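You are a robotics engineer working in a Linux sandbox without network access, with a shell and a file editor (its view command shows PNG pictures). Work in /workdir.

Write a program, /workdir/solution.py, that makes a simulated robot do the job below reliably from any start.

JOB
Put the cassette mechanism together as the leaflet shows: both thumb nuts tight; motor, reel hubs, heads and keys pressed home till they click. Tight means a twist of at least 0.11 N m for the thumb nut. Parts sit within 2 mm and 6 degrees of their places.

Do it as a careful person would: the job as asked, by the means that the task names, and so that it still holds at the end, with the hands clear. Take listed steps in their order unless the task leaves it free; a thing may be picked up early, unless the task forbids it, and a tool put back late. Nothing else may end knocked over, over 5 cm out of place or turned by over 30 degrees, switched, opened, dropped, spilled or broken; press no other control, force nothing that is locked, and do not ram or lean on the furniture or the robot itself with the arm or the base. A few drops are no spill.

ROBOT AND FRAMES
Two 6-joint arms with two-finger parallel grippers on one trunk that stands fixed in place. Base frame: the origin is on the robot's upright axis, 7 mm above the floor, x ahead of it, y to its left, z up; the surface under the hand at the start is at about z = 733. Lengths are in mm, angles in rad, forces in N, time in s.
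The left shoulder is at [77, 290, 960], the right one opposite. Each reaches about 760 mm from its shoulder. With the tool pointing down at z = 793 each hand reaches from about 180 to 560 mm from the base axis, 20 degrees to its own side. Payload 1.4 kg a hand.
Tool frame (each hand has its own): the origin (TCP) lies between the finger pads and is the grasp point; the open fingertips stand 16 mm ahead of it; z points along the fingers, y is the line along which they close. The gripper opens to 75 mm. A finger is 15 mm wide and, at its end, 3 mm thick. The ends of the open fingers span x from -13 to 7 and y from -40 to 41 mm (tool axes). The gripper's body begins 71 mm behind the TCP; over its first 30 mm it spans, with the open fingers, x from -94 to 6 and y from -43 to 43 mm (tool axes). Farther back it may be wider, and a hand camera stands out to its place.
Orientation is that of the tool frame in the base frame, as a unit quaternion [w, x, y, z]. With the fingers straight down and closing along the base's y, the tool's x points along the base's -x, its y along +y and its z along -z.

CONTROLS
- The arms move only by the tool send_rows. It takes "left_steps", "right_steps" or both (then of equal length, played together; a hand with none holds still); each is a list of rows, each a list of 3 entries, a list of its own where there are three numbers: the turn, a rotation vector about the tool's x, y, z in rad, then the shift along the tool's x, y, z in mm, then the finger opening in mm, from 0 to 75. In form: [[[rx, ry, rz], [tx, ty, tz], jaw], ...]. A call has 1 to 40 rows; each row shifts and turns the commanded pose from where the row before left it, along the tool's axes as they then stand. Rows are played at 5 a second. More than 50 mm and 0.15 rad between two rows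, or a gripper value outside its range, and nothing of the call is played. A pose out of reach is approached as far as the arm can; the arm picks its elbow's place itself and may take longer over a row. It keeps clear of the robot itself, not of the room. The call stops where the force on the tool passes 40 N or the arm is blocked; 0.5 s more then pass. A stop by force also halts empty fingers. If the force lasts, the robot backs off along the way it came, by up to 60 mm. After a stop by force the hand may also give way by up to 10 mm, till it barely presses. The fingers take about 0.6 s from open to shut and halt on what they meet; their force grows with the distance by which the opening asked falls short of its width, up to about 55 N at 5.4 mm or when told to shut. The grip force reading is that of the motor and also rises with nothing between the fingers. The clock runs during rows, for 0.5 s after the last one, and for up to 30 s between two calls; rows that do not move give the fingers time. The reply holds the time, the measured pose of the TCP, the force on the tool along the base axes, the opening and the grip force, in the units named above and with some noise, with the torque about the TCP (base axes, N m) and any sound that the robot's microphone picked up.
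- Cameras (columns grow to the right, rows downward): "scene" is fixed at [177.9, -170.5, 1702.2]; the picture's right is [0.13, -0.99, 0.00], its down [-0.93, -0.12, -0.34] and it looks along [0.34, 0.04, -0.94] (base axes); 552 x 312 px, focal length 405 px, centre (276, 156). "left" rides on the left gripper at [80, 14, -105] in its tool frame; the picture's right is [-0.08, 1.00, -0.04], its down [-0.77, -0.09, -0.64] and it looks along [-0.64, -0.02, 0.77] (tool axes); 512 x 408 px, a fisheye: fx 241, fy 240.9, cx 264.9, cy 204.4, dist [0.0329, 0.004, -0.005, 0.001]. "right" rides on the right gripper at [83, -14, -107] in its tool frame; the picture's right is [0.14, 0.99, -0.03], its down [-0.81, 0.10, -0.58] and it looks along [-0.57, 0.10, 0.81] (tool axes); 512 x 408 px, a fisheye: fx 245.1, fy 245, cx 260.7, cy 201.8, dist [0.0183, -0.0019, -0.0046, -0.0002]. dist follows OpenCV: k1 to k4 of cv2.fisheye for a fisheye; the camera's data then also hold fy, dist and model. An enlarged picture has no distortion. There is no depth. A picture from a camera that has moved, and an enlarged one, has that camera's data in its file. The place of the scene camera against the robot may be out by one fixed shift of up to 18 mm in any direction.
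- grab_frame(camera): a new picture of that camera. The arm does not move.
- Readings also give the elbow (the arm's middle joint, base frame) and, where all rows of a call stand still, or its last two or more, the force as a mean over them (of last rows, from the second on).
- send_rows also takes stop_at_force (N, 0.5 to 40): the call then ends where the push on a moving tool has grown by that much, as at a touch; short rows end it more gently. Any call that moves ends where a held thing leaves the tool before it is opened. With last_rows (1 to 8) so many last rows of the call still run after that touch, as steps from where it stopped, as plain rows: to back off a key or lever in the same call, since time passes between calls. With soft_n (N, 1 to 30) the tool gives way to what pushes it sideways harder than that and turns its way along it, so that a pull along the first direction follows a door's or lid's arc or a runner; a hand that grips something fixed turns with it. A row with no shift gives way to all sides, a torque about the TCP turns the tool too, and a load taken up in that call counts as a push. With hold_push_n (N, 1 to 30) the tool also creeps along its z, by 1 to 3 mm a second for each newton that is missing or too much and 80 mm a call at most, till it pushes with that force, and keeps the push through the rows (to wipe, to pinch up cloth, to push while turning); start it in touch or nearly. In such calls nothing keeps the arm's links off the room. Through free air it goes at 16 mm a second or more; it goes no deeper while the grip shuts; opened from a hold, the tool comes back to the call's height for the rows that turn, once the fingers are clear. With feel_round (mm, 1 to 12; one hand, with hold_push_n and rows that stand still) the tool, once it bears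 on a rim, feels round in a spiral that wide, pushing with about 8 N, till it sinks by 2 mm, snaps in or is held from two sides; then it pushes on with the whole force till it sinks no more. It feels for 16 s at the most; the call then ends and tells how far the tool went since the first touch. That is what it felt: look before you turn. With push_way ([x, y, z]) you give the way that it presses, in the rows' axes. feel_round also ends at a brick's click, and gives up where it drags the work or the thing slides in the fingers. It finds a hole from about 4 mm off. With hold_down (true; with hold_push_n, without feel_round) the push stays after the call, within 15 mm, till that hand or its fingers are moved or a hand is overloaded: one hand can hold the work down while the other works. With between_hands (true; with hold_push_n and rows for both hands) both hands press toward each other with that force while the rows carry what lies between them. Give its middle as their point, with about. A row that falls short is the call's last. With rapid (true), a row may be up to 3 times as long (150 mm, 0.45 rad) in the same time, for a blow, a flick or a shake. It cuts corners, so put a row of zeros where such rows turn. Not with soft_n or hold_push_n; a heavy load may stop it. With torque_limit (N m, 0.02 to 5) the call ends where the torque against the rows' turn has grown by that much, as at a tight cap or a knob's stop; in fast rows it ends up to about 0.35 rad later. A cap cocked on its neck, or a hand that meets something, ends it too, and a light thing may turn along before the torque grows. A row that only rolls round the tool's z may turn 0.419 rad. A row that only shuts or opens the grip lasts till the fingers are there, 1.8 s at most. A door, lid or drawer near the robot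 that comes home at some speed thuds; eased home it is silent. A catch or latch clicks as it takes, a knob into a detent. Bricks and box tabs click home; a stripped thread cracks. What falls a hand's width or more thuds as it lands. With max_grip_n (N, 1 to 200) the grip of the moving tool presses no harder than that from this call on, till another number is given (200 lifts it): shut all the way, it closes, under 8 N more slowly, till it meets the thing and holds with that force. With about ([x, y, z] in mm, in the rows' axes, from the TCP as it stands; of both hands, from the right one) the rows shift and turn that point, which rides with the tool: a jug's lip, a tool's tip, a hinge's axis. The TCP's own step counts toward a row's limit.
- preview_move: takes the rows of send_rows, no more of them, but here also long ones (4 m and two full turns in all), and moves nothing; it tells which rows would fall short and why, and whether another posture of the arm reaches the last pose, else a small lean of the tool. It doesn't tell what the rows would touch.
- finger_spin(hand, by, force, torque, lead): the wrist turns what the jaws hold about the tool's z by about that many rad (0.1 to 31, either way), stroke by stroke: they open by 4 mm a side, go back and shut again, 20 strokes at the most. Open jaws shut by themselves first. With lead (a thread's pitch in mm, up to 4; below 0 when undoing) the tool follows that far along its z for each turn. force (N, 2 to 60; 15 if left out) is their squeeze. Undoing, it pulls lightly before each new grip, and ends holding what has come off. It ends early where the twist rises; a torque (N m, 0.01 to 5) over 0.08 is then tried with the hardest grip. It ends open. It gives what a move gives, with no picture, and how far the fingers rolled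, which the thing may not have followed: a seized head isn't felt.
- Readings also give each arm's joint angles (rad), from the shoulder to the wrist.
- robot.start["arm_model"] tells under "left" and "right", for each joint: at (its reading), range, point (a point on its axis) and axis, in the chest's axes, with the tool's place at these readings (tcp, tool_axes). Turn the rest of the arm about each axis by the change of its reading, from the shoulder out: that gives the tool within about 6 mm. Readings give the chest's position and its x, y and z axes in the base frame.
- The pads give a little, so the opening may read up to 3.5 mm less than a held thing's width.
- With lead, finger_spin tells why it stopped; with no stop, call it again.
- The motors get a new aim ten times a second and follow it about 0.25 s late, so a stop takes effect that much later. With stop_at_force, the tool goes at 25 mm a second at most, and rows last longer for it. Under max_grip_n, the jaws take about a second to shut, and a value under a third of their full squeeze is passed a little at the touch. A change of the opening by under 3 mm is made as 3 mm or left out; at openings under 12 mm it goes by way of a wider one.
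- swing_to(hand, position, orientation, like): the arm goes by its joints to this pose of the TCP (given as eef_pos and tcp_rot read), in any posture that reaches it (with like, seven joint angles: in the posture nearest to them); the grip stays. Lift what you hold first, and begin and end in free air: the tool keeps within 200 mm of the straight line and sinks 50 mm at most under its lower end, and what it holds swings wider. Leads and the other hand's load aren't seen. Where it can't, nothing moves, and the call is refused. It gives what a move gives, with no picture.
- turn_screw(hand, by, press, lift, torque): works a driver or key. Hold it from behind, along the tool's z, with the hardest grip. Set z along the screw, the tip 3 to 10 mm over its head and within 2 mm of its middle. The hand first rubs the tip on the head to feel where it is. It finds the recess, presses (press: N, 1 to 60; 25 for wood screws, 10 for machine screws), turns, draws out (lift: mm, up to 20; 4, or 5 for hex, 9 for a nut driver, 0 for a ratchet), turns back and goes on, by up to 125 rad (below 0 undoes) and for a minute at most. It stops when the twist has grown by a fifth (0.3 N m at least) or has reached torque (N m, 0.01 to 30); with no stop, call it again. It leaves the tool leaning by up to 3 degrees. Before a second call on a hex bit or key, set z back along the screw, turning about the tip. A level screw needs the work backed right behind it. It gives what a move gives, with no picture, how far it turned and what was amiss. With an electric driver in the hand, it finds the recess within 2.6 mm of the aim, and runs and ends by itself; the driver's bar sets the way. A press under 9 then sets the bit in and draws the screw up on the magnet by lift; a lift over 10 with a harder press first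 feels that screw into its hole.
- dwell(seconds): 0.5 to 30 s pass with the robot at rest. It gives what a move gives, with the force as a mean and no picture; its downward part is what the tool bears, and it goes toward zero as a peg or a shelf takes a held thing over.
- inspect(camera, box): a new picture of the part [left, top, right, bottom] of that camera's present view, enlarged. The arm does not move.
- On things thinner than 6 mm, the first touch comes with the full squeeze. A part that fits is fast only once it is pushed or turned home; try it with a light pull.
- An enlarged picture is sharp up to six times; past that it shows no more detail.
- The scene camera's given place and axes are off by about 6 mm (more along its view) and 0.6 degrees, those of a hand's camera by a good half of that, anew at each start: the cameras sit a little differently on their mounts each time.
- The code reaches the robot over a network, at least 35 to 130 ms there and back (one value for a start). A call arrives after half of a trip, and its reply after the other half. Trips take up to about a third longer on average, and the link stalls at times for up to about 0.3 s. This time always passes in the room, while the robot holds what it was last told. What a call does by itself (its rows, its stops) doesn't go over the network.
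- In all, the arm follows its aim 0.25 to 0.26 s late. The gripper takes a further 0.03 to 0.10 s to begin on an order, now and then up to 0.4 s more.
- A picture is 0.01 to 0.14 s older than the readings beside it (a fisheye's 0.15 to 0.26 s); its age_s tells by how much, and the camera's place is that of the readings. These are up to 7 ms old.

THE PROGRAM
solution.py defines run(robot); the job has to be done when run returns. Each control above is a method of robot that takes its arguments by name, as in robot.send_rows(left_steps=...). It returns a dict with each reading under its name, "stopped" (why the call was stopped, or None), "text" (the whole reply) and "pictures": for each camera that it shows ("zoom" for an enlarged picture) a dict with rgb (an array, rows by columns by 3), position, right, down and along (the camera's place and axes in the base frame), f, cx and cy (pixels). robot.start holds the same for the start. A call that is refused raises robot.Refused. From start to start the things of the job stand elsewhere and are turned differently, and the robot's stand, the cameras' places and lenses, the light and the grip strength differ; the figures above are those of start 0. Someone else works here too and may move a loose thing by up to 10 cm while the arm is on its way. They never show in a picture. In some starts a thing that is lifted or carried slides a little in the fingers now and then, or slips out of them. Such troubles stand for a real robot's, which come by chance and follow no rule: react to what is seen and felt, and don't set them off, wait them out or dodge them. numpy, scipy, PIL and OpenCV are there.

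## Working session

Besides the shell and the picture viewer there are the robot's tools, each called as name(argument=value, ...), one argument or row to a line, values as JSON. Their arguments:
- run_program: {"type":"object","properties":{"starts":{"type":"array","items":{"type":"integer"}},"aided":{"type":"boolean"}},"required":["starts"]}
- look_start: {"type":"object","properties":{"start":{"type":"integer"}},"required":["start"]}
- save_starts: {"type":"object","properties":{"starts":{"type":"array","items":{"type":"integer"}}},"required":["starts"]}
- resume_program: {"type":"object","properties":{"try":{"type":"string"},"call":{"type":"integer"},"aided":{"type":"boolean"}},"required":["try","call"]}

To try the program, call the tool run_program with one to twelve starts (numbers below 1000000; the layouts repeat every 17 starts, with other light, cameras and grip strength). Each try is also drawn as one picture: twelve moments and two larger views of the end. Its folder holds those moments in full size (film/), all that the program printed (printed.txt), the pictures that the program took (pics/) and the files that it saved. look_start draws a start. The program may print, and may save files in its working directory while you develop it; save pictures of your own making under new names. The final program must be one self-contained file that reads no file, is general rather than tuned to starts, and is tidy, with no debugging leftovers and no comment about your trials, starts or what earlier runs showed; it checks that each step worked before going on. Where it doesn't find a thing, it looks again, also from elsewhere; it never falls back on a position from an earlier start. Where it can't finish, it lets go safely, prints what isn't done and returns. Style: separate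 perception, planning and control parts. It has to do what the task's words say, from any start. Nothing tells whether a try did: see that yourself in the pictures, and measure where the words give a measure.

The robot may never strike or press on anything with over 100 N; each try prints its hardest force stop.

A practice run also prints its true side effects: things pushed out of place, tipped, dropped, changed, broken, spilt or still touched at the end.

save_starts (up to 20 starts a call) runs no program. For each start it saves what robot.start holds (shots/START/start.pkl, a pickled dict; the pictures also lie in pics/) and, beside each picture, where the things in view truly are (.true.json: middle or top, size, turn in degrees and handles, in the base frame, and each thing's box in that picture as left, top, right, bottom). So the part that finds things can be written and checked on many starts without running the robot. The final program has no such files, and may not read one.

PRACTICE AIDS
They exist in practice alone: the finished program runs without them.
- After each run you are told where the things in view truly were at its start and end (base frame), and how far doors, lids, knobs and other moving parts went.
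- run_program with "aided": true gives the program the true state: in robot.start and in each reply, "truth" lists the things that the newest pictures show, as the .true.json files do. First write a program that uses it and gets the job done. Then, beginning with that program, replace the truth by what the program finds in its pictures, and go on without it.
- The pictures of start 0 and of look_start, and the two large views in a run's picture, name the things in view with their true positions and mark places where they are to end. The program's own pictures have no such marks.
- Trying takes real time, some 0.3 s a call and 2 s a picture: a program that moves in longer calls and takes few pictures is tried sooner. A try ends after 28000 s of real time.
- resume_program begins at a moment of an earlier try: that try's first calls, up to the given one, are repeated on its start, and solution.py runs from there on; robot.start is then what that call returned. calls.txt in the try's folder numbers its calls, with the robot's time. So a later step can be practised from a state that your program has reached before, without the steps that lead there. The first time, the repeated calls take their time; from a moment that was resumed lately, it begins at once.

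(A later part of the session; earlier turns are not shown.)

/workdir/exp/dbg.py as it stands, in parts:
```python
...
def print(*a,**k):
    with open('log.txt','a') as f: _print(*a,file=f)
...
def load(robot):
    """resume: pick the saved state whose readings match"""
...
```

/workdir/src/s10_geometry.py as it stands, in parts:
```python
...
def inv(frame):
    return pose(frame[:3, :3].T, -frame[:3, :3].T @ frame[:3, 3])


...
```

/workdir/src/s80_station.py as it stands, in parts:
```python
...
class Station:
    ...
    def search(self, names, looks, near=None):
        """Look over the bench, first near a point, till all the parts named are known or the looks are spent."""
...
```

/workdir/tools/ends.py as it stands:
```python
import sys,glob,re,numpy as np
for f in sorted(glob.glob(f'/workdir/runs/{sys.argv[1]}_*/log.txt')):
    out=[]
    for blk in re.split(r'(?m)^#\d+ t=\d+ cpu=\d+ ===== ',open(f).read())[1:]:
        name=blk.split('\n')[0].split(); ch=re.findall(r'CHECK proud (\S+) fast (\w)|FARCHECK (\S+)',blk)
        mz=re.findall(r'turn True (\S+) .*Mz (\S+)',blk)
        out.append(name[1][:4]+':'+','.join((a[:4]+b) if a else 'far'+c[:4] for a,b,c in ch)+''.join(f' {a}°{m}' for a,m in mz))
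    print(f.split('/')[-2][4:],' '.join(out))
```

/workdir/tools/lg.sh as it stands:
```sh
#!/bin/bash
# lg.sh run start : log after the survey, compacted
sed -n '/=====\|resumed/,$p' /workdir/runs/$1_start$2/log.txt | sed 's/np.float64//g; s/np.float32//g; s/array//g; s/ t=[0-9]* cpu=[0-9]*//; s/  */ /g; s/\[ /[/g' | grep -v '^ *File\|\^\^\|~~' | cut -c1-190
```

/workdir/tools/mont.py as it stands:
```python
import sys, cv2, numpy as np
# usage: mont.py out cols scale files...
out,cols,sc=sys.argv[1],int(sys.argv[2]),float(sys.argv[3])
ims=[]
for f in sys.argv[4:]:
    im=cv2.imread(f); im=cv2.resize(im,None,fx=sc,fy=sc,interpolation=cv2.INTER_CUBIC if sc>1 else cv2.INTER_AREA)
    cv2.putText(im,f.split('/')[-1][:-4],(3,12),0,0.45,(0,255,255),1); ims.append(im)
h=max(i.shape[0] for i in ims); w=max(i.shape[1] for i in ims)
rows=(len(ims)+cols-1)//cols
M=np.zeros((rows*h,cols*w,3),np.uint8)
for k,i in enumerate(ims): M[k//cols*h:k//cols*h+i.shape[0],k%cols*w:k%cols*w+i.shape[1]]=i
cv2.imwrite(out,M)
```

```bash
cd /workdir; python3 tools/ends.py 049; tools/lg.sh 049 187 | sed -n '/===== 11/,/===== 14/p' | grep -v " held 0.[6-9]" | cut -c1-170 | head -230
```

```text
start179 reel:0.11F reel:-0.1F idle:-0.0F cam:0.41F moto:3.09T flyw:5.35F,0.96F deck:0.45F thum:3.53F,0.33T 58°-0.11 14°-0.04 thum:3.11F,-0.4T 46°-0.04 4°-0.04 reel:-0.6T reel:1.26T eras:2.15F,-0.0T play:0.61T pinc:-0.0F stop:-0.2T wind:-0.9T play:-1.0T reco:1.48T
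start182 reel:0.75F reel:1.8F,0.12F idle:0.29F cam:1.57F moto:1.41T flyw:5.42F,-0.0F deck:-0.3F thum:5.78F,-0.4T 87°-0.06 4°-0.05 thum:4.93F,-1.1T 76°-0.07 8°-0.05 reel:-0.5T reel:-0.2T eras:0.64T play:0.98T pinc:-0.0F stop:0.18T play:-0.0T wind:-0.1T reco:-0.6T
start183 reel:0.62F reel:-1.0F idle:1.26F cam:0.1F moto:1.11T flyw:3.41F,0.12F deck:0.31F thum:3.39F,0.57T 23°-0.02 10°0.0 thum:3.65F,-0.2T 163°0.0 20°-0.02 reel:-1.2T reel:0.19T eras:0.52T play:1.24T pinc:1.43F stop:0.07T wind:0.61T play:0.0T reco:0.89T
start186 reel:1.18F reel:1.47F idle:0.07F cam:NoneF,far-0.0 moto:1.05T flyw:2.32F,0.22F deck:-0.6F thum:4.69F,0.36T 35°-0.05 3°0.03 thum:4.37F,3.08T 46°-0.05 2°0.0 reel:-1.3T reel:-0.6T eras:0.45T play:0.07T pinc:
start187 reel:0.45F reel:0.14F idle:-0.0F cam:0.15F moto:1.11T flyw:3.96F,-0.0F deck:-1.4F thum:2.64F,-0.6T 52°-0.04 8°-0.05 thum:3.23F,-0.8T 78°-0.04 7°0.04 reel:-0.0T reel:-1.1T eras:-0.5T play:1.25T pinc:-0.7F stop:-0.2T play:-0.4T wind:1.0T reco:0.49T
start224 reel:0.72F reel:0.89F idle:-2.0F cam:-0.3F moto:1.02T flyw:5.6F,0.27F deck:-0.4F thum:5.02F,-0.1T 68°0.0 33°-0.03 thum:4.18F,-0.8T 77°0.02 3°0.02 reel:0.72T reel:0.8T eras:0.27T play:1.22T pinc:0.16F stop:-0.0T play:-0.3T wind:-0.3T reco:0.49T
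#653 ===== 11 erase head
#655 spot [588. -224. 745.] erase head 0.73 up [1. -0. 0.] (([0.2 , -0.16, -0.93]), 90)
#655 PLAN erase head [585.74 -221.81 745.06] ('right', (11.2), (21.2), 'cost', (1.9), 'tilt', 15, (([440., -360., 759.]), 15))
#656 fingers 21.2 -> 22.0 [-0.2 0.1 0.5]
#659 lying 0.8 [0.3 0.3 -0.2] [0. 0. -0.]
#660 desc [0.4 -0.6 0.6] Fz 0.0
#661 lying 0.77 [-0.2 -0. 0. ] [0. 0. 0.]
#662 fingers 0 -> 9.8 [1.1 0.1 -0.3]
#662 nearness 0 grip 54.8
#667 sink [0.3 -0.2 -6.1] F [-0.5 -0.7 3.3]
#669 fingers 16.3 -> 15.8 [-0.3 -0.9 -0.1]
#672 spot [441. -360. 745.] erase head 0.72 up [1. -0. 0.] (([1.44, -0.39, -0.97]), 90)
#672 PLAN erase head [441.96 -356.63 745.02] ('right', (11.2), (21.2), 'cost', (4.7), 'tilt', -37, None)
#673 fingers 21.2 -> 21.2 [-0.5 -0.4 0.8]
#676 lying 0.85 [-0.3 -1.2 -1.5] [0. -0. 0.]
#677 desc [-0.5 0.2 -0. ] Fz 0.5
#678 lying 0.87 [0.6 0.4 -0.4] [0. 0. -0.]
#679 fingers 0 -> 9.8 [-0.5 0.3 -0.5]
#679 nearness 0 grip 55.1
#685 seat 0.73 ch [-0.3 -0.2 -0.5] OFF [-0.66 -1.29 15.29] [1. 0. 0.7]
#686 desc [0.3 -0.4 -0.1] Fz 0.9
#688 seat 0.69 ch [0.2 0.4 -0.1] OFF [0.09 -0.06 7. ] [-0.2 2.2 -1.7]
#689 sink [-0.2 -0.1 -0.9] F [-2. -0.4 2.3]
#690 wiggle 5 [0.7 -2.2 -1.3] F [4.6 0.5 2.1]
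#692 seat 0.67 ch [1.7 0.5 -0.3] OFF [0.36 0.07 5.01] [0.3 0.3 -1.8]
#693 wiggle 10 [-0.2 -0.6 -2.4] F [4.3 0.2 3.1]
#695 push 14.0 tool [504.61 -79.25 769.7 ] F [-5.2 0.5 11.4]
#696 push 18.0 tool [504.85 -79.56 767.78] F [1. 1.2 13.9]
 #697 REPLY None ['heard: snap']
#700 fingers 16.3 -> 16.8 [0. -1.3 -0.4]
#702 lying 0.58 [0.5 0.6 0. ] [-3. 7. -3.]
#703 seat 0.73 ch [-0. -0.1 0.9] OFF [0.28 -0.59 -0.46] [-0.4 -7.5 3.9]
#703 CHECK proud -0.52 fast True truth [[505.0, -63.0, 759.0]]
erase head: fitted
#703 ===== 12 play head
#703 PLAN play head [624.97 -79.62 745.93] ('right', (16.8), (26.8), 'cost', (5.2), 'tilt', 32, (([386., -73., 759.]), 37))
#704 fingers 26.8 -> 26.8 [0.2 -0.9 -0.3]
#707 lying 0.79 [1. 0.3 -0.6] [-0. 2. -0.]
#708 desc [0.8 -0.6 -0.2] Fz 1.2
#709 lying 0.61 [6.3 -0.3 -7.7] [1. -4. 1.]
play head: the play head isn't where it was; trying again
#712 spot [624. -77. 746.] play head 0.77 up [-0. 1. 0.01] (([0.33, 0.9 , -1.09]), 90)
#712 PLAN play head [624.44 -78.91 745.87] ('right', (16.8), (26.8), 'cost', (7.2), 'tilt', 30, (([386., -73., 759.]), 37))
#713 fingers 26.8 -> 26.5 [-1. -0.3 -0.5]
#716 lying 0.73 [0.5 0.2 -0.5] [0. 0. -0.]
#717 desc [-0.9 -0.2 -1. ] Fz 0.2
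#718 lying 0.53 [7.4 -1. -6.9] [-0. -1. 0.]
play head: the play head isn't where it was; trying again
#721 spot [624. -76. 746.] play head 0.78 up [-0. 1. 0.01] (([-0.37, 1.17, -1.15]), 90)
#721 PLAN play head [623.75 -78.64 745.81] ('right', (16.8), (26.8), 'cost', (9.2), 'tilt', 30, (([386., -73., 759.]), 37))
#721 FETCH ('left', (17.9), (0.7), False, ([-49., 0., -48.]))
#722 fingers 26.4 -> 27.0 [0.1 -0.1 -0. ]
#726 lying 0.79 [-1.7 1.7 -0.2] [0. -0. 0.]
#727 desc [-1.3 0.8 -3.3] Fz 2.1
#728 desc [0.7 -0.2 0.4] Fz -2.2
#729 lying 0.86 [0.2 -1.2 0.6] [0. 0. -0.]
#730 desc [0. -0.3 -0.2] Fz -0.1
#731 lying 0.84 [0.6 -0.9 0.4] [-0. -0. -0.]
#732 fingers 0 -> 16.5 [0.4 -0.2 -1.4]
#732 nearness 0 grip 54.9
#737 sink [0.4 -0.5 -3.3] F [-0.8 1.5 4.3]
#739 fingers 23.0 -> 23.5 [-0.2 -0.3 -0. ]
#742 spot [385. 193. 746.] play head 0.71 up [0.01 1. -0. ] (([-3.32, -1.12, -0.82]), 90)
#742 PLAN play head [380.37 189.39 746.16] ('left', (16.8), (26.8), 'cost', (4.3), 'tilt', 45, (([413., 6., 759.]), 22))
#743 fingers 26.8 -> 26.5 [-0.2 -0.2 -0.1]
#746 lying 0.76 [-2.1 2.4 0.9] [-0. -1. 0.]
#747 desc [-0.3 0.1 -0.7] Fz 0.9
#748 lying 0.79 [-0.1 -0.3 0.4] [0. 0. -0.]
#749 fingers 0 -> 15.5 [-0. -0. 0.1]
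#749 nearness 0 grip 54.9
#754 sink [-0.6 0.1 -7.1] F [-2.9 1.4 2.5]
#756 fingers 22.0 -> 21.5 [-0.3 -0. 0.2]
#759 spot [407. 2. 747.] play head 0.77 up [1. 0.01 -0. ] (([-0.48, -0.9 , -0.51]), 90)
#759 PLAN play head [412.62 2.23 747.5 ] ('right', (11.2), (21.2), 'cost', (3.0), 'tilt', -38, None)
#760 fingers 21.2 -> 21.5 [-0.3 0.4 -1. ]
#764 lying 0.79 [-0.2 -0.1 -2.8] [-1. -0. -1.]
#765 desc [0.7 0.6 0.7] Fz 1.1
#766 lying 0.76 [-0. -0.4 0.1] [0. -0. -0.]
#767 fingers 0 -> 9.5 [0. -0.1 0. ]
#767 nearness 0 grip 55.3
#773 seat 0.69 ch [-0.2 -0.2 -0.3] OFF [0.08 2.27 12.24] [0.6 0.2 0.2]
#774 desc [-1.8 -0.4 -0.3] Fz 1.1
#775 desc [-0.8 0.6 -0.4] Fz 0.5
#776 desc [0.4 0.8 1.3] Fz 1.4
#777 desc [-0.2 0. 0.3] Fz 0.3
#779 seat 0.68 ch [0.4 0.4 -0.2] OFF [-0.41 -0.69 7.22] [-0.5 -0.8 0.1]
#780 sink [0.5 0.2 -1.7] F [-0.1 -0.3 1.8]
#781 wiggle 5 [-0.1 -1.5 -0.9] F [0.3 -0.3 2.6]
#783 seat 0.67 ch [1.3 -0.1 -0.8] OFF [-0.34 -0.05 5.4 ] [-0.3 -0.5 -0.1]
#784 wiggle 10 [0.1 -1. -1. ] F [-1.6 -0.2 3.7]
#786 push 14.0 tool [506.17 -106.04 772.23] F [4.1 1.4 9.8]
#787 push 18.0 tool [505.39 -106.67 770.9 ] F [1.4 -0.9 16.9]
#791 seat 0.45 ch [1.7 0.7 -0.2] OFF [-0.72 0.42 5.45] [-0.1 -0. -4.1]
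#793 push 14.0 tool [505.89 -105.74 771.86] F [1.8 0.2 12.4]
#794 push 18.0 tool [505.23 -106.1 770.82] F [0.2 1.4 14.8]
#795 push 22.0 tool [504.07 -106.75 769.51] F [-3.3 1.7 20.1]
#796 push 26.0 tool [501.73 -107.72 767.03] F [-0.9 0.4 22.3]
#799 held 0.38 [1. -0.2 -2.4] [2. -1. -4.]
#800 desc [0.6 -1. 0.1] Fz 2.0
#801 desc [0. -0.5 -0. ] Fz 1.1
#802 held 0.54 [-6.6 -1.1 -5.9] [-2. 1. -3.]
#803 seat 0.24 ch [0.2 -2.9 3.7] OFF [1.24 3.62 12.03] [3. -2.3 2. ]
#804 desc [-1.3 0.6 3.9] Fz 3.9
#805 desc [0.1 1.2 4.6] Fz 2.4
#808 seat 0.69 ch [-0.5 -0.4 -0.1] OFF [0.02 -1.69 20.02] [-0.7 0.6 0.1]
#809 desc [0.2 1.5 4.3] Fz 3.1
#812 seat 0.67 ch [-0.4 -0.3 0.2] OFF [-0.28 -3.16 16.66] [-0.8 0.3 0. ]
#813 desc [0.1 1.3 4.1] Fz 4.0
#816 seat 0.47 ch [0.3 0.6 0.2] OFF [-1.42 -3.99 15.61] [-1. -0.1 -0.2]
#817 desc [0.6 2.1 4. ] Fz 2.6
play head: the play head didn't find its seat; trying again
#822 sink [1. 0.5 -1.1] F [-3.2 1.2 4.6]
#824 fingers 16.3 -> 16.8 [-0.1 0.1 0. ]
#829 spot [442. -363. 747.] play head 0.63 up [1. 0. 0.] (([-0.43, -1.59, -0.58]), 90)
#829 PLAN play head [441.12 -355.83 747.4 ] ('right', (11.2), (21.2), 'cost', (2.5), 'tilt', -37, None)
#830 fingers 21.2 -> 21.8 [-0.8 -1. -1.4]
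#832 descFREE [-1.9 -0.2 -4.8] Fz 0.5
#833 lying 0.8 [1. -0.6 -1.2] [-0. -0. -1.]
#834 desc [0.7 -0.6 -1. ] Fz -0.1
#835 lying 0.87 [0.2 0.5 0.4] [0. 0. -0.]
#836 desc [0.5 0.6 0.1] Fz 0.8
#837 lying 0.89 [-0.3 0.1 -0.4] [0. -0. 0.]
#838 fingers 0 -> 9.8 [0.8 -0.8 -0.4]
#838 nearness 0 grip 55.3
#844 seat 0.38 ch [-1.4 -0.3 3.2] OFF [1.88 1.47 11.63] [2.2 -0.6 0.5]
#845 desc [0.5 -0.5 0.6] Fz 0.4
#846 desc [-1.1 -0. 0.4] Fz 1.4
#847 desc [-0. -0.1 -0.1] Fz 0.4
#849 seat 0.44 ch [1. 0.3 0.1] OFF [-1.08 0.18 6.8 ] [-0.3 1.2 -3.6]
#850 desc [0.2 0. 0.1] Fz 1.2
#852 seat 0.68 ch [-0.8 -0.1 -0.2] OFF [0.24 0.06 7.01] [0.1 -0.7 1.2]
#853 sink [-0. 0.1 -0.8] F [-1.5 -0.7 0.8]
#854 wiggle 5 [0.3 -2.6 -2.7] F [-2.1 0.2 1.1]
#856 seat 0.42 ch [2.1 0.3 -1.1] OFF [1.26 -0.06 4.68] [0.7 -0.9 1.7]
#857 wiggle 10 [-0.3 -0.7 -1.7] F [-0.9 0.5 3. ]
#859 push 14.0 tool [504.6 -106.12 772.57] F [1.8 0.2 10. ]
#860 push 18.0 tool [503.76 -107.06 769.86] F [-5.2 2.4 16.5]
#864 seat 0.45 ch [2.1 0.5 -0.4] OFF [1.92 -0.11 1.54] [1.7 -1.7 1.8]
#866 push 14.0 tool [504.44 -106.07 770.96] F [2.6 0. 12.6]
#867 push 18.0 tool [504.2 -106.35 769.94] F [1.9 0.4 14.2]
#868 push 22.0 tool [503.28 -106.96 768.51] F [-4.7 1.5 19.3]
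#869 push 26.0 tool [501.87 -107.4 766.89] F [1.1 0.7 22.9]
 #870 REPLY None ['heard: snap']
#873 fingers 16.3 -> 16.8 [-0.3 -0.8 -0.1]
#875 lying 0.71 [1.4 -0.6 -1.9] [-0. 2. -1.]
#876 seat 0.46 ch [1.1 0.6 0.4] OFF [1.24 -0.06 1.63] [0.8 -2. 0.9]
#876 CHECK proud 1.25 fast True truth [[504.0, -91.0, 764.0]]
play head: fitted
#876 ===== 13 pinch roller
#876 PLAN pinch roller [499.08 -440.15 740.36] ('right', (13.1), (23.1), 'cost', (1.6), 'tilt', 7, None)
#877 fingers 23.1 -> 22.8 [0.4 0.1 -0.1]
#880 lying 0.94 [5.6 0.6 -1.7] [0. -1. -0.]
#882 spot [494. -438. 746.] pinch roller 0.87 up [-0. -0. 1.] (([1.06, -1.41, -1.46]), 0)
#882 PLAN pinch roller [494.06 -438.44 740.4 ] ('right', (13.1), (23.1), 'cost', (1.6), 'tilt', 8, None)
#883 fingers 23.1 -> 23.5 [-0.1 0.1 -1. ]
#886 lying 0.94 [0.2 -0.2 -0.9] [0. -0. -0.]
#887 desc [-0.3 0. 0.3] Fz 1.6
#888 lying 0.9 [0. 0.5 0.3] [-0. 0. 0.]
#889 fingers 0 -> 11.5 [-0.3 0.3 -0.5]
#889 nearness 0 grip 54.7
#895 seat 0.73 ch [-0.4 0.9 4.2] OFF [-1.03 0.08 14.89] [-0.7 -1.3 0.1]
#896 desc [0.2 -0.7 0.9] Fz 0.8
#897 sink [0.2 -0.1 -4.3] F [0.5 0.3 1.9]
#898 wiggle 5 [-0.8 -1.7 -9.5] F [-1.4 0.3 -0.4]
#900 seat 0.7 ch [-0.6 -2.3 -0.2] OFF [0.43 0.16 0.06] [0. 0.2 -0.1]
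#903 fingers 18.0 -> 18.5 [-0.2 -2. 0.4]
#905 lying 0.96 [0.4 -0.8 0. ] [-0. -0. 0.]
#906 seat 0.72 ch [-0.7 -0.4 0.3] OFF [-0.1 0.26 -0.33] [0.1 -0.8 0.1]
#906 CHECK proud -0.71 fast False truth [[505.0, -119.0, 765.0]]
pinch roller: fitted
#906 ===== 14 stop key
```

```bash
cd /workdir && python3 tools/mont.py /tmp/m.png 4 0.8 runs/049_start187/ov/{0782,0790,0791,0799,0802,0803,0807,0808}_*.jpg
```

```text
(no output)
```

View /tmp/m.png

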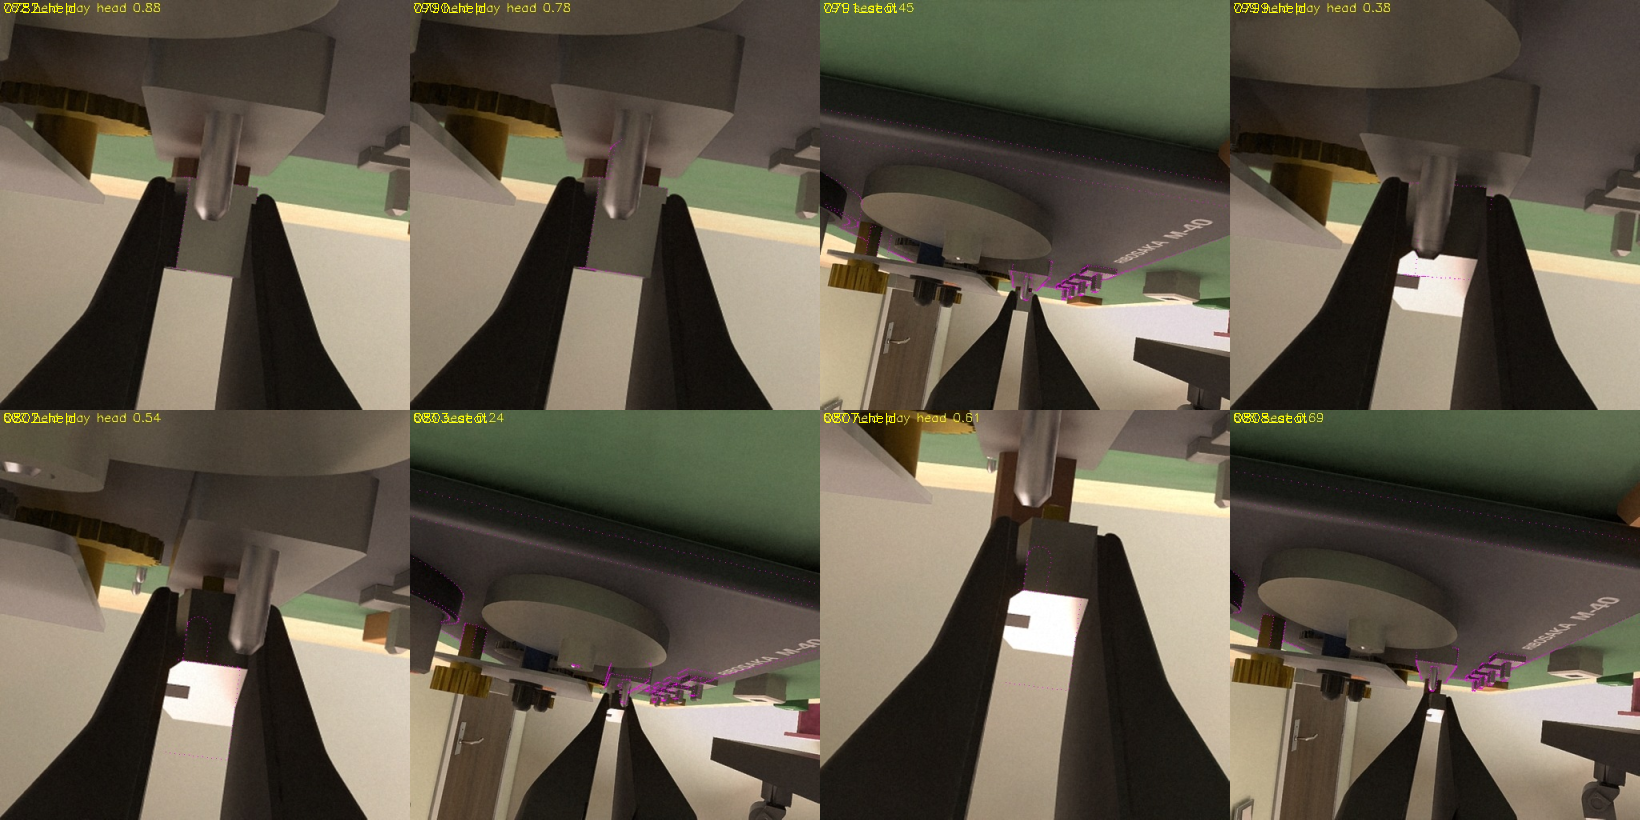

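```bash
cd /workdir && sed -n 212,330p src/s30_things.py; cat src/s50_looking.py
```

```text
def seats(key_order, scale):
    """The places of all parts, in the leaflet's order."""
    rows = [("reel gear", at, 0, 27.3, 1.9) for at in SPINDLES]
    rows += [("idler gear", IDLER_PIN, 0, 13.6, 1.9), ("cam gear", CAM_PIN, 0, 13.6, 1.9),
             ("motor", MOTOR_RING, 0, 7, 1.2), ("flywheel", FLYWHEEL_PIN, 0, 13.6, 1.9),
             ("deck plate", (0, 0), 14.75, 25.9, 1.5)]
    rows += [("thumb nut", at, 16.75, 25.9, 1.9) for at in POSTS]
    rows += [("reel hub", at, 17, 27.3, 1.5) for at in SPINDLES]
    rows += [(name, at, 8.1, 14.1, 1.2) for name, at in zip(("erase head", "play head"), HEAD_SLOTS)]
    rows += [("pinch roller", ROLLER_PIN, 8.1, 20.3, 1.9)]
    rows += [(name, at, 3.75, 11.45, 1.4) for name, at in zip(key_order, KEY_STEMS)][::-1]
    return [Seat(name, np.r_[at, foot] * scale, (entry - foot) * scale, slack)
            for name, at, foot, entry, slack in rows]


# A finger's sections in the tool's frame: z, x of the back edge, and y of the inner and outer faces.
FINGER = np.array([[15.2, -7.2, -0.08, 3.0], [-11.3, -29.1, 0.72, 7.73], [-38.8, -54.7, 2.6, 19.24]])
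FINGER_FRONT = 6.5


def finger_model(opening):
    solids = []
    for side in (1, -1):
        rings = [(np.array([[FINGER_FRONT, inner], [FINGER_FRONT, outer - 0.6], [FINGER_FRONT - 0.6, outer],
                            [back, outer], [back, inner]]) + (0, opening / 2))[::side] * (1, side)
                 for _, back, inner, outer in FINGER]
        solids += [loft(rings[k + 1], FINGER[k + 1, 0], FINGER[k, 0], "black", rings[k], "smooth") for k in (0, 1)]
    model = Model(solids, 0.7)
    return model.keeping((np.abs(model.tangents[:, 2]) > 0.1) | (model.points[:, 2] > 14))


def palm_model(opening):
    """What else of a gripper its camera can't see through: the fingers' roots and the body."""
    roots = [loft(oblong(102, 27, (-44, side * (opening / 2 + 15.5))), -58, -38, "black",
                  oblong(62, 18, (-24, side * (opening / 2 + 11))), "hidden") for side in (1, -1)]
    return Model(roots + [loft(oblong(100, 110, (-44, 0)), -101, -58, "black", style="hidden")])


class Part:
    """One part, where it was last seen. seat: what it has been put on or in, or None while it is loose;
    fast: whether it has clicked or is tight; home: whether it has been checked and needs no more work."""

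    def __init__(self, kind, frame, likeness):
        self.kind, self.frame, self.likeness = kind, frame, likeness
        self.seat, self.fast, self.home = None, False, False

    def doubt(self):
        self.likeness = 0.5

    def agrees_with(self, other):
        return (self.kind is other.kind and np.linalg.norm(self.middle - other.middle) < 5
                and angle_between(self.frame[:3, 2], other.frame[:3, 2]) < 15 * DEG)

    @property
    def sure(self):
        return self.likeness > 0.57

    @property
    def middle(self):
        return apply(self.frame, self.kind.model.middle)


class Bench:
    """What is known of the work: the board with the chassis, the leaflet and the parts."""

    def __init__(self, frame, scale, leaflet=None):
        self.frame, self.scale, self.leaflet = frame, scale, leaflet
        self.chassis = Model(chassis_solids(), 1.2).scaled(scale)
        self.board = Model(board_solids(), 3).scaled(scale)
        self.board_top, self.table_top = frame[2, 3] + scale * np.array([BOARD_TOP, TABLE_TOP])
        self.kinds = catalogue(scale)
        self.parts = []
        self.mishaps = []  # wherever something went wrong: the hand, the tool's frame, and how much it counts

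    def slide(self, seen, share):
        """Take the board, with all on it, to have slid a share of the way to where the chassis was seen."""
        step = step_between(self.frame, seen) * (0, 0, share, share, share, 0)
        motion = nudge(self.frame, step) @ inv(self.frame)
        for part in self.parts:
            if self.beyond_board(part.middle) < 0:
                part.frame = motion @ part.frame
        self.frame = motion @ self.frame

    def beyond_board(self, points):
        """How far the points lie outside the board's outline (below 0: inside)."""
        local = apply(inv(self.frame), points)[..., :2] - BOARD_MIDDLE * self.scale
        return (np.abs(local) - BOARD_SIZE * self.scale / 2).max(-1)

    def on_table(self, points):
        return apply(inv(self.frame), points)[..., 1] > TABLE_FRONT * self.scale

    def on_chassis(self, points):
        return (np.abs(apply(inv(self.frame), points) / self.scale - CHASSIS_MIDDLE)[..., :2] < CHASSIS_SIZE / 2).all(-1)

    def floors(self, point, radius):
        """The heights of the broad surfaces that lie within radius of a point."""
        middle = apply(inv(self.frame), point)[:2]
        ring = np.vstack([circle(share * radius, 8, middle) for share in (0.2, 1)]) / self.scale
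        tops = np.full(len(ring), float(TABLE_TOP))
        for solid in self.board.solids[:2] + self.chassis.solids[:1]:
            tops[((ring > solid.high.min(0)[:2]) & (ring < solid.high.max(0)[:2])).all(1)] = solid.high[0, 2]
        return self.frame[2, 3] + self.scale * np.unique(tops)

    def floating(self, kind, frame, eye):
        """How much nearer than it is a resting part seems to an eye, going by the floor under it."""
        middle = apply(frame, kind.model.middle)
        height = min(kind.foot(frame) - self.floors(middle, kind.model.radius), key=abs)
        slope, spread = unit(eye - middle)[2], 0.01 * np.linalg.norm(eye - middle)
        return height * slope / (slope ** 2 + (0.5 / spread) ** 2) if abs(height) < 2 + 1.5 * spread else 0.0

    def things(self, without=None, sure=False):
        """Model and frame of everything on the bench, but for one part or the chassis."""
        return [(model, self.frame) for model in (self.board, self.chassis) if model is not without] + [
            (part.kind.plain, part.frame) for part in self.parts if part is not without and part.sure >= sure]


# =====================================================================================
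# PERCEPTION: taking pictures; finding the fingers, the board and the chassis
# =====================================================================================


def camera_frame(picture):
    left, _, right = np.linalg.svd(np.c_[picture["right"], picture["down"], picture["along"]])
    return pose(left @ right, picture["position"])


def fisheye_pixels(lens, points):
    """Where points in the camera's frame lie in its plain picture."""
    x, y, z = np.moveaxis(points, -1, 0)
    aside = np.hypot(x, y) + 1e-9
    angle = np.arctan2(aside, z)
    spread = angle * np.polyval(np.r_[lens["dist"][::-1], 1], np.minimum(angle, 1.5) ** 2) / aside
    return np.stack([lens["cx"] + lens["f"] * spread * x, lens["cy"] + lens["fy"] * spread * y], -1)


class Camera:
    """A hand's camera."""

    def __init__(self, robot, arm):
        self.robot, self.arm = robot, arm
        self.lens = robot.start["pictures"][arm.hand]

    @property
    def frame(self):
        return self.arm.tool @ self.arm.calibration.mount(self.arm.hand)

    def whole(self):
        return self.robot.grab_frame(camera=self.arm.hand)["pictures"][self.arm.hand]

    def view(self, point, radius):
        """An enlarged view of what lies within radius of a point."""
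        frame = self.frame
        local = apply(inv(frame), point)
        size = np.array(self.lens["rgb"].shape[1::-1])
        half = np.clip(self.lens["f"] * np.arctan(radius / np.linalg.norm(local)), size[0] / 12, 150)
        middle = np.clip(fisheye_pixels(self.lens, local), half + (40, 0), size - half - (40, 0))
        box = [int(edge) for edge in np.r_[middle - half, middle + half]]
        view = View(self.robot.inspect(camera=self.arm.hand, box=box)["pictures"]["zoom"], frame)
        view.screens = [(finger_model(self.arm.width), self.arm.tool, 0.8), (palm_model(self.arm.width), self.arm.tool, 0)]
        return view


def find_fingers(view, tool, opening):
    """Fit the fingers as their own camera sees them."""
    view.screens = []
    model = finger_model(opening)
    edges = EdgeMap(view, apply(tool, model.middle), 0.9, level=False)
    guesses = edges.best(model, [shift(view.frame[:3, 2] * depth) @ tool for depth in np.arange(-12, 13, 3)], 16, 3)
    return max((fit([view], model, guess, stiffness(0.006, 6), anchor=tool) for _, guess in guesses),
               key=lambda result: result.support)


def find_board(pictures):
    """The chassis' frame, roughly, from where the green board lies in fisheye pictures."""
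    cell, level = 5.0, 745.0
    steps = np.arange(-750, 750, cell)
    points = np.stack(np.broadcast_arrays(450 + steps, steps[:, None], level), -1)
    total, count = np.zeros((2,) + points.shape[:2], np.float32)
    for picture in pictures:
        local = apply(inv(camera_frame(picture)), points)
        colours = cv2.remap(picture["rgb"].astype(np.float32), fisheye_pixels(picture, local).astype(np.float32), None,
                            cv2.INTER_LINEAR)
        seen = (colours.sum(2) > 90) & (local[..., 2] > 50)
        green = np.log((colours[..., 1] + 10) / (colours[..., 0] + 10))
        total += np.clip(green - np.median(green[seen]), 0, 0.25) * seen
        count += seen
    green, found = total / np.maximum(count, 1), []
    for degrees in range(-75, 76, 2):
        warp = cv2.getRotationMatrix2D((len(steps) / 2,) * 2, degrees, 1)
        turned = cv2.warpAffine(green, warp, green.shape)
        board, around, chassis = (cv2.boxFilter(turned, -1, (int(a / cell) | 1, int(b / cell) | 1), normalize=False)
                                  for a, b in ((290, 695), (370, 775), (135, 185)))
        _, score, _, where = cv2.minMaxLoc(2 * board - around - 2 * chassis)
        middle = points[0, 0] + np.r_[cv2.invertAffineTransform(warp) @ (*where, 1) * cell, -BOARD_TOP]
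        found.append((score, pose(rot((degrees - 90) * DEG * EZ), middle) @ shift(-CHASSIS_MIDDLE)))
    return max(found, key=lambda pair: pair[0])[1]


def find_chassis(view, model, guess):
    """Fit the chassis near a guess; failing that, search widely around it."""
    reaches = (15, 10, 7, 5, 3, 2, 2)
    result = fit([view], model, guess, stiffness(0.03, 10), reaches)
    if result.support > 0.6:
        return result
    edges = EdgeMap(view, apply(guess, model.middle), 3)
    guesses = [guess @ turn(degrees * DEG * EZ, model.middle) @ shift(0, 0, rise)
               for degrees in range(-15, 16, 3) for rise in range(-30, 31, 15)]
    return max([result] + [fit([view], model, frame, stiffness(0.06, 15), reaches)
                           for _, frame in edges.best(model, guesses, 30, 4)], key=lambda result: result.support)


def refind_chassis(close, wide, model, guess):
    """Fit the chassis, a few mm from a guess, in a close and a wide view from one place.
    Edges right before the lens are left out, as they are too round there."""
    model = model.keeping(np.linalg.norm(apply(guess, model.points) - wide.eye, axis=1) > 65)
    results = []
    for k, way in enumerate((0 * EZ, EZ, -EZ, EY, -EY, EX, -EX)):
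        prior, reach, off = (stiffness(0.02, 5), 20, 4) if k % 2 else (stiffness(0.01, 3), 14, 3)
        rough = fit([wide], model, guess @ shift(off * way), prior, np.geomspace(reach, 3, 5), guess)
        results.append(fit([close, wide], model, rough.frame, prior, (5, 3, 2, 2), guess))
    return max(results, key=lambda result: result.support)


def leaflet_frame(bench, behind, aside=0.0, yaw=0.0):
    """The leaflet's frame if it stands so far behind the chassis."""
    return bench.frame @ shift(20 + aside, behind, TABLE_TOP * bench.scale) @ turn(yaw * EZ) @ turn(LEAFLET_LEAN * EX)


def find_leaflet(views, bench):
    """Fit the leaflet's place and size; it stands on the table behind the board."""
    model = Model(leaflet_solids(), 3)
    prior = stiffness((0.002, 0.002, 0.1), (20, 20, 0.5), leaflet_frame(bench, 165))
    fits = []
    for view, aside in itertools.product(views, (-90, 0, 90)):
        edges = EdgeMap(view, apply(leaflet_frame(bench, 165, aside), model.middle), 4.5)
        guesses = [leaflet_frame(bench, behind, aside, yaw * DEG) for behind in (140, 190) for yaw in range(-24, 25, 4)]
        for size in (0.88, 0.92, 0.96, 1.0, 1.04):
            frame = edges.best(model.scaled(size), guesses, 13, 1)[0][1]
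            result = fit(views, model.scaled(size), frame, prior, (10, 8, 6, 4, 3, 3), resize=True)
            fits.append(result._replace(scale=size * result.scale))
    return max(fits, key=lambda result: result.count)


def read_key_order(view, leaflet):
    """The keys from left to right by their colours in the leaflet's last drawing; None if it isn't clear."""
    model = Model(top_view_solids()).scaled(leaflet.scale)
    _, guess = EdgeMap(view, apply(leaflet.frame, model.middle), 1.2).place(model, leaflet.frame, 16)
    drawing = fit([view], model, guess, stiffness(0.03, 15), (10, 7, 5, 3, 2))
    rim = np.array([(x, y) for x in (-3.5, -2, 2, 3.5) for y in (-3, 3)])
    pixels = view.project(apply(drawing.frame, leaflet.scale * np.insert(np.array(DRAWN_KEYS)[:, None] + rim, 2, 0, 2)))
    if drawing.support < 0.4 or not view.shows(pixels).all():
        return None
    colours = np.log(np.median(cv2.remap(view.rgb, pixels.astype(np.float32), None, cv2.INTER_LINEAR), 1) + 10.0)
    redness = colours[:, 0] - colours[:, 1]
    green, *plain, red = np.argsort(redness)
    grey, white = sorted(plain, key=lambda k: colours[k].sum())
    if min(redness[red] - redness[grey], redness[grey] - redness[green], (colours[white] - colours[grey]).mean()) < 0.1:
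        return None
    return [{red: "record key", green: "play key", grey: "wind key", white: "stop key"}[k] for k in range(4)]
```

```bash
cd /workdir && cat tools/fake.py; cat > tools/tilts.py <<'E'
import glob,pickle,sys,numpy as np
np.set_printoptions(precision=1,suppress=True,linewidth=200)
for d in sorted(sum([glob.glob(f'/workdir/runs/{r}_start*') for r in sys.argv[1:]],[])):
    fs=sorted(glob.glob(d+'/dump/*_seat.pkl'))
    if not fs: continue
    f0=pickle.load(open(sorted(glob.glob(d+'/st/*'))[0],'rb'))['frame']
    T=np.array([np.linalg.inv(f0)@pickle.load(open(f,'rb'))['chassis'] for f in fs])
    tilt=np.degrees(np.hypot(T[:,0,2],T[:,1,2])); z=(T@[19.9,-28.8,0,1])[:,2]
    print(d[-13:],'tilt',np.percentile(tilt,[50,90,100]),'z',np.percentile(z,[0,10,50,90,100]),'last',tilt[-4:],z[-4:])
E
python3 tools/tilts.py 042 045 048 049
```

```text
exec(open('/workdir/tools/load.py').read())
def restore(path):
    d=pickle.load(open(path,'rb')); c=Calibration(d['mounts']); c.errors=d['errors']; c.chassis=d['chassis']; c.scale=d['scale']
    b=Bench(d['frame'],d['scale'],Fit(*d['leaflet']))
    for n,f,s,*l in d['parts']: b.parts.append(Part(b.kinds[n],f,*(l or [1]))); b.parts[-1].seat=s and Seat(*s[:4])
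    return c,b,d
def mkview(d):
    v=View(dict(rgb=cv2.imdecode(d['png'],1),f=d['f'],cx=d['cx'],cy=d['cy']),d['frame']); v.tool=d['tool']; v.width=d['width']
    v.screens=[(finger_model(d['width']),d['tool'],.8),(palm_model(d['width']),d['tool'],0)]; return v
def tname(n): return {'motor':'drive motor'}.get(n,n+' cap'*('key' in n))
def istrue(truth,name,frame,mid):
    for t in truth.get(tname(name),[]):
        if np.linalg.norm(mid-t['centre'])<13 and abs(np.arccos(np.clip(frame[2,2],-1,1))/DEG-t['tilt'])<15: return mid-t['centre']
def ground(b):
    for p in b.parts:
        if not p.seat:
            h=min(p.kind.foot(p.frame)-b.floors(p.middle,p.kind.model.radius),key=abs)
            p.frame=shift(0,0,-h)@p.frame
_restore=restore
def restore(path):
    c,b,d=_restore(path); ground(b); return c,b,d
/042_start153 tilt [0.5 0.8 1. ] z [-2.4 -0.9 -0.2  0.7  1.6] last [0.1 0.2 0.2 0.1] [-0.3  0.1  0.1 -0.1]
/042_start154 tilt [0.5 2.3 2.7] z [-1.8 -0.8  0.2  2.6  3.6] last [2.7 2.5 2.7 2.7] [2.9 2.9 2.8 2.6]
/042_start156 tilt [0.5 0.8 1.2] z [-2.2 -1.7 -1.2 -0.1  0.3] last [0.5 0.8 0.5 0.1] [-1.7 -2.2 -1.  -1.3]
/042_start157 tilt [0.6 1.  1.5] z [-1.8 -0.5  0.3  0.9  2. ] last [0.3 0.7 0.3 0.2] [ 0.5  1.8 -0.4  0.1]
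/042_start159 tilt [0.4 0.7 0.9] z [-2.  -1.5 -0.6  0.   1. ] last [0.7 0.5 0.7 0.3] [-1.6  0.1 -0.1 -1.5]
/042_start168 tilt [0.3 0.7 1.6] z [-3.7 -2.7 -0.3  0.7  1.3] last [0.6 0.1 0.4 0.3] [ 0.1 -1.2 -1.2 -1. ]
/045_start156 tilt [0.3 0.8 1.2] z [-2.4 -2.1 -1.6  0.   1.2] last [0.7 0.7 0.5 0.3] [-1.3 -1.1  1.2  0.7]
/045_start162 tilt [0.5 0.8 1.1] z [-2.1 -1.3 -0.2  0.4  1.2] last [0.5 0.5 0.3 0.5] [ 0.1 -0.4 -1.1 -0.8]
/045_start164 tilt [0.5 1.1 1.3] z [-0.9 -0.6  0.   1.   1.5] last [0.5 0.6 0.8 0.7] [0.9 1.1 1.5 1.3]
/045_start167 tilt [0.5 0.7 1. ] z [-1.3 -0.5  0.2  0.7  1. ] last [0.5 0.4 0.4 0.6] [ 0.6  0.3 -0.2 -0.4]
/045_start171 tilt [0.4 0.6 0.7] z [-0.6 -0.3  0.2  1.1  2. ] last [0.5 0.6 0.6 0.6] [ 0.4  0.4  0.2 -0.1]
/045_start173 tilt [ 0.9 18.2 24.6] z [-1.1 -0.6  0.3 29.4 40.3] last [20.8 23.  24.6 23.8] [33.3 36.9 40.3 37.8]
/048_start173 tilt [0.7 0.9 1.9] z [-2.3 -2.  -1.5 -0.1  1.3] last [0.6 0.8 1.1 1.3] [-0.3 -0.3  1.   1.1]
/048_start175 tilt [0.4 0.7 1.1] z [-1.5 -0.5  0.   0.5  0.9] last [0.3 0.1 0.3 0.1] [ 0.6  0.3 -0.2  0.1]
/048_start177 tilt [0.4 0.8 1.2] z [-1.4 -0.5  0.1  1.3  2. ] last [0.4 0.4 0.4 0.6] [-0.3 -0.2 -0.5 -0.4]
/048_start178 tilt [0.5 0.8 1.2] z [-1.6 -0.7  0.3  1.3  3.9] last [0.4 0.4 0.8 0.4] [ 0.6  0.3  0.4 -0.1]
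/048_start180 tilt [0.5 0.8 1.2] z [-2.3 -1.3 -0.1  1.   2.5] last [0.4 0.6 1.2 0.6] [-0.8  1.   2.5  1.8]
/048_start189 tilt [0.4 0.9 1.2] z [-2.1 -1.1  0.2  0.9  4.1] last [0.9 1.  0.5 1. ] [0.3 1.  0.5 1.2]
/049_start179 tilt [0.5 0.8 1.1] z [-1.7 -0.9  0.   0.6  1.3] last [0.3 0.5 0.3 0.4] [ 0.7  0.4 -0.1  0. ]
/049_start182 tilt [0.4 0.7 0.8] z [-1.5 -0.6  0.1  0.7  1.5] last [0.2 0.4 0.7 0.7] [ 0.3 -0.4 -0.7 -0.5]
/049_start183 tilt [0.4 0.7 1.4] z [-2.2  0.4  1.4  2.7  3.4] last [0.7 0.6 0.6 0.4] [ 1.7 -1.4 -2.2 -1.4]
/049_start186 tilt [0.2 0.5 1.1] z [-2.  -1.3 -0.1  0.7  1.8] last [0.3 0.1 0.4 0.2] [-0.7 -0.3 -1.3 -0.1]
/049_start187 tilt [0.7 1.8 2.1] z [-1.3 -0.6  0.2  2.8  3.8] last [1.9 1.8 1.9 2.1] [3.  2.7 2.5 2.6]
/049_start224 tilt [0.5 0.8 1.1] z [-1.4 -0.8 -0.2  0.4  1.3] last [0.4 0.4 0.3 0.4] [-0.2 -0.1 -0.4  0.1]
```

```bash
cd /workdir && cat > tools/mouth.py <<'E'
import glob,re,sys,numpy as np
np.set_printoptions(precision=1,suppress=True,linewidth=200)
R=[]
def off(m): return np.array(re.findall(r'-?\d+\.?\d*',m.split('OFF')[1]),float)
for f in sorted(glob.glob('/workdir/runs/0[3-9]*/log.txt')):
    if f.split('/')[3][:3]<sys.argv[1]: continue
    txt=open(f).read(); L=txt.split('\n'); step=''; tilt=0
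    m=re.search(r"order \[.*\] (\S+)",txt)
    if not m: continue
    s=float(m[1])
    for i,l in enumerate(L):
        if '=====' in l: step=l.split('===== ')[-1]
        if 'PLAN' in l: tilt=int((re.findall(r"'tilt', (-?\d+)",l)or[0])[0]); hand='left' if 'left' in l else 'right'
        if 'wiggle 10' in l and 'head' in step and tilt<-30:
            before=[m for m in L[i-5:i] if 'OFF' in m][-1:]
            if not before: continue
            b=off(before[0]); b[2]-=6*s; res='?'; a=np.full(6,np.nan)
            if 'snap' in L[i-1]: res='in'
            else:
              for m in L[i+1:i+30]:
                if 'snap' in m: res='in'; break
                if 'OFF' in m: a=off(m); a[2]-=6*s; res='in' if a[2]<-1.8 else 'stuck' if np.hypot(*(a-b)[:2])<1.3 else 'skid'; break
                if 'desc' in m: break
            R.append((f.split('/')[3],step[3:8],hand,res,b,a))
import pickle; pickle.dump(R,open('/tmp/mouth.pkl','wb'))
for res in('in','stuck','skid'):
  for k in ('erase','play '):
    for only in (0,1):
        B=np.array([r[4] for r in R if r[3]==res and r[1]==k and (r[0]=='048_start173')==only])
        if len(B): print(res,k,only,len(B),'mean',B.mean(0),'sd',B.std(0))
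print({r[2] for r in R})
for r in R:
    if r[3]=='in': print(*r[:5])
E
python3 tools/mouth.py 039
```

```text
in erase 0 23 mean [ 0.1 -0.1 -0.6  0.2 -0.5 -0.6] sd [0.7 0.2 0.3 0.5 1.4 1.7]
in erase 1 1 mean [-0.2 -0.3 -1.1  0.4  1.6  1.6] sd [0. 0. 0. 0. 0. 0.]
in play  0 23 mean [ 0.8 -0.  -0.7  0.2 -0.2 -0.2] sd [0.5 0.2 0.3 0.6 0.8 1.4]
stuck erase 0 26 mean [ 0.4 -0.1 -0.4  0.1 -0.4  0.2] sd [0.7 0.2 0.3 0.6 1.  1.4]
stuck erase 1 29 mean [-0.2 -0.3 -0.5 -0.  -0.1  0.2] sd [0.7 0.5 0.2 0.6 0.8 1.3]
stuck play  0 13 mean [-0.2 -0.1 -0.1  0.2 -0.2 -0.6] sd [1.1 0.5 0.3 0.8 1.  1.6]
skid erase 0 6 mean [ 1.  -0.2 -0.1  0.1  0.   0.4] sd [1.4 0.3 0.3 0.8 1.1 1.9]
skid erase 1 15 mean [ 1.5  0.1 -0.1 -0.1 -0.1 -0.4] sd [0.8 0.8 0.  0.4 0.6 1. ]
skid play  0 2 mean [ 0.1 -0.4  0.2  0.9  0.1 -0.7] sd [0.1 0.3 0.  0.6 0.1 0.5]
{'right', 'left'}
039_start101 erase left in [-1.2 -0.2 -0.1  0.3  0.7  0.3]
039_start118 play  left in [ 1.4  0.1 -0.7  0.4 -0.5 -0.1]
041_start135 erase left in [-0.3  0.1 -0.6  0.4 -0.9 -2.4]
041_start152 erase left in [ 0.3 -0.1 -0.7  0.8 -0.  -0.9]
041_start152 play  left in [ 1.8 -0.2 -0.5 -0.2  1.4  0.4]
042_start153 erase right in [-0.  -0.4 -0.3  0.2  1.5  2.2]
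042_start153 play  right in [ 0.9 -0.  -0.6  0.7  0.2 -0.3]
042_start154 erase right in [ 0.3 -0.  -1.3  0.6 -0.4 -2.1]
042_start154 play  right in [ 1.3 -0.2 -0.6  0.2  0.1 -1.4]
042_start156 erase right in [-0.9 -0.7 -0.   0.1 -0.   0. ]
042_start156 play  right in [ 1.1 -0.1 -1.   0.3 -1.5 -0.4]
042_start157 erase right in [ 0.3 -0.2 -0.3  0.4 -2.8  1. ]
042_start157 play  left in [ 0.5 -0.  -1.1 -0.2  0.4 -0.1]
042_start159 erase right in [ 0.3  0.1 -0.6 -0.3  0.8 -0.3]
042_start168 erase right in [ 0.2 -0.1 -0.4  0.5 -1.9 -1. ]
042_start168 play  right in [ 1.2  0.1 -0.4 -0.2  0.7 -0.6]
045_start156 erase right in [-0.7 -0.3 -0.7 -0.1 -0.3  0.4]
045_start156 play  right in [ 0.2 -0.2 -0.7  0.2 -0.8  1.1]
045_start162 erase right in [-0.   0.  -0.7  0.4  0.2 -0.1]
045_start162 play  right in [ 0.7  0.  -0.7 -0.1 -0.3 -0.1]
045_start164 erase right in [ 0.8 -0.2 -0.5  0.4  2.5  2.3]
045_start164 play  right in [-0.1  0.8 -0.7  2.7  1.2 -0.6]
045_start167 erase right in [ 0.3 -0.1 -0.7  0.   0.2 -0.6]
045_start167 play  right in [-0.2  0.1  0.2  0.4  0.3 -0.3]
045_start171 erase right in [ 0.3 -0.2 -0.5 -0.3 -1.8 -1.6]
045_start171 play  right in [ 0.6 -0.  -0.7  0.1  0.1 -2.1]
048_start173 erase right in [-0.2 -0.3 -1.1  0.4  1.6  1.6]
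048_start175 erase right in [ 0.4  0.1 -0.5  0.6 -3.1 -3.3]
048_start175 play  right in [ 1.  -0.4 -1.3 -0.6 -0.3  3.3]
048_start177 erase right in [-0.3  0.1 -0.9  0.7  0.2 -3.8]
048_start177 play  right in [ 1.   0.  -0.6 -0.1 -0.1  0.2]
048_start178 erase right in [ 0.1 -0.1 -0.7 -0.2  0.2  2.2]
048_start178 play  right in [ 1.   0.1 -1.  -0.4  0.2  0.3]
048_start180 erase right in [ 1.9 -0.5 -1.  -1.4 -3.4 -0.1]
048_start180 play  right in [ 0.7 -0.3 -1.  -0.  -1.   0.9]
048_start189 erase right in [ 1.2  0.  -0.6 -0.2 -1.9 -3.2]
048_start189 play  right in [ 1.4  0.2 -0.5  0.3  0.4 -2.7]
049_start179 play  right in [ 0.6  0.1 -0.5 -0.1  0.1 -2.4]
049_start182 erase right in [-1.3 -0.2 -0.3  0.6 -1.   1.1]
049_start182 play  right in [ 1.   0.1 -1.3 -0.3 -1.9 -3. ]
049_start183 erase right in [-0.1  0.2 -0.4  0.1 -0.8 -2.6]
049_start183 play  right in [ 0.8 -0.1 -0.9  0.6 -1.9  1.6]
049_start186 erase left in [-0.5  0.1 -0.4  0.3  0.8 -0.4]
049_start186 play  left in [ 1.1  0.1 -1.  -0.3  0.3  0.1]
049_start187 erase right in [ 0.4  0.1 -0.6  0.3  0.3 -1.8]
049_start187 play  right in [ 1.3 -0.1 -0.9  0.7 -0.9  1.7]
049_start224 play  right in [-0.1 -0.3 -0.2 -0.2 -0.7 -0.5]
```

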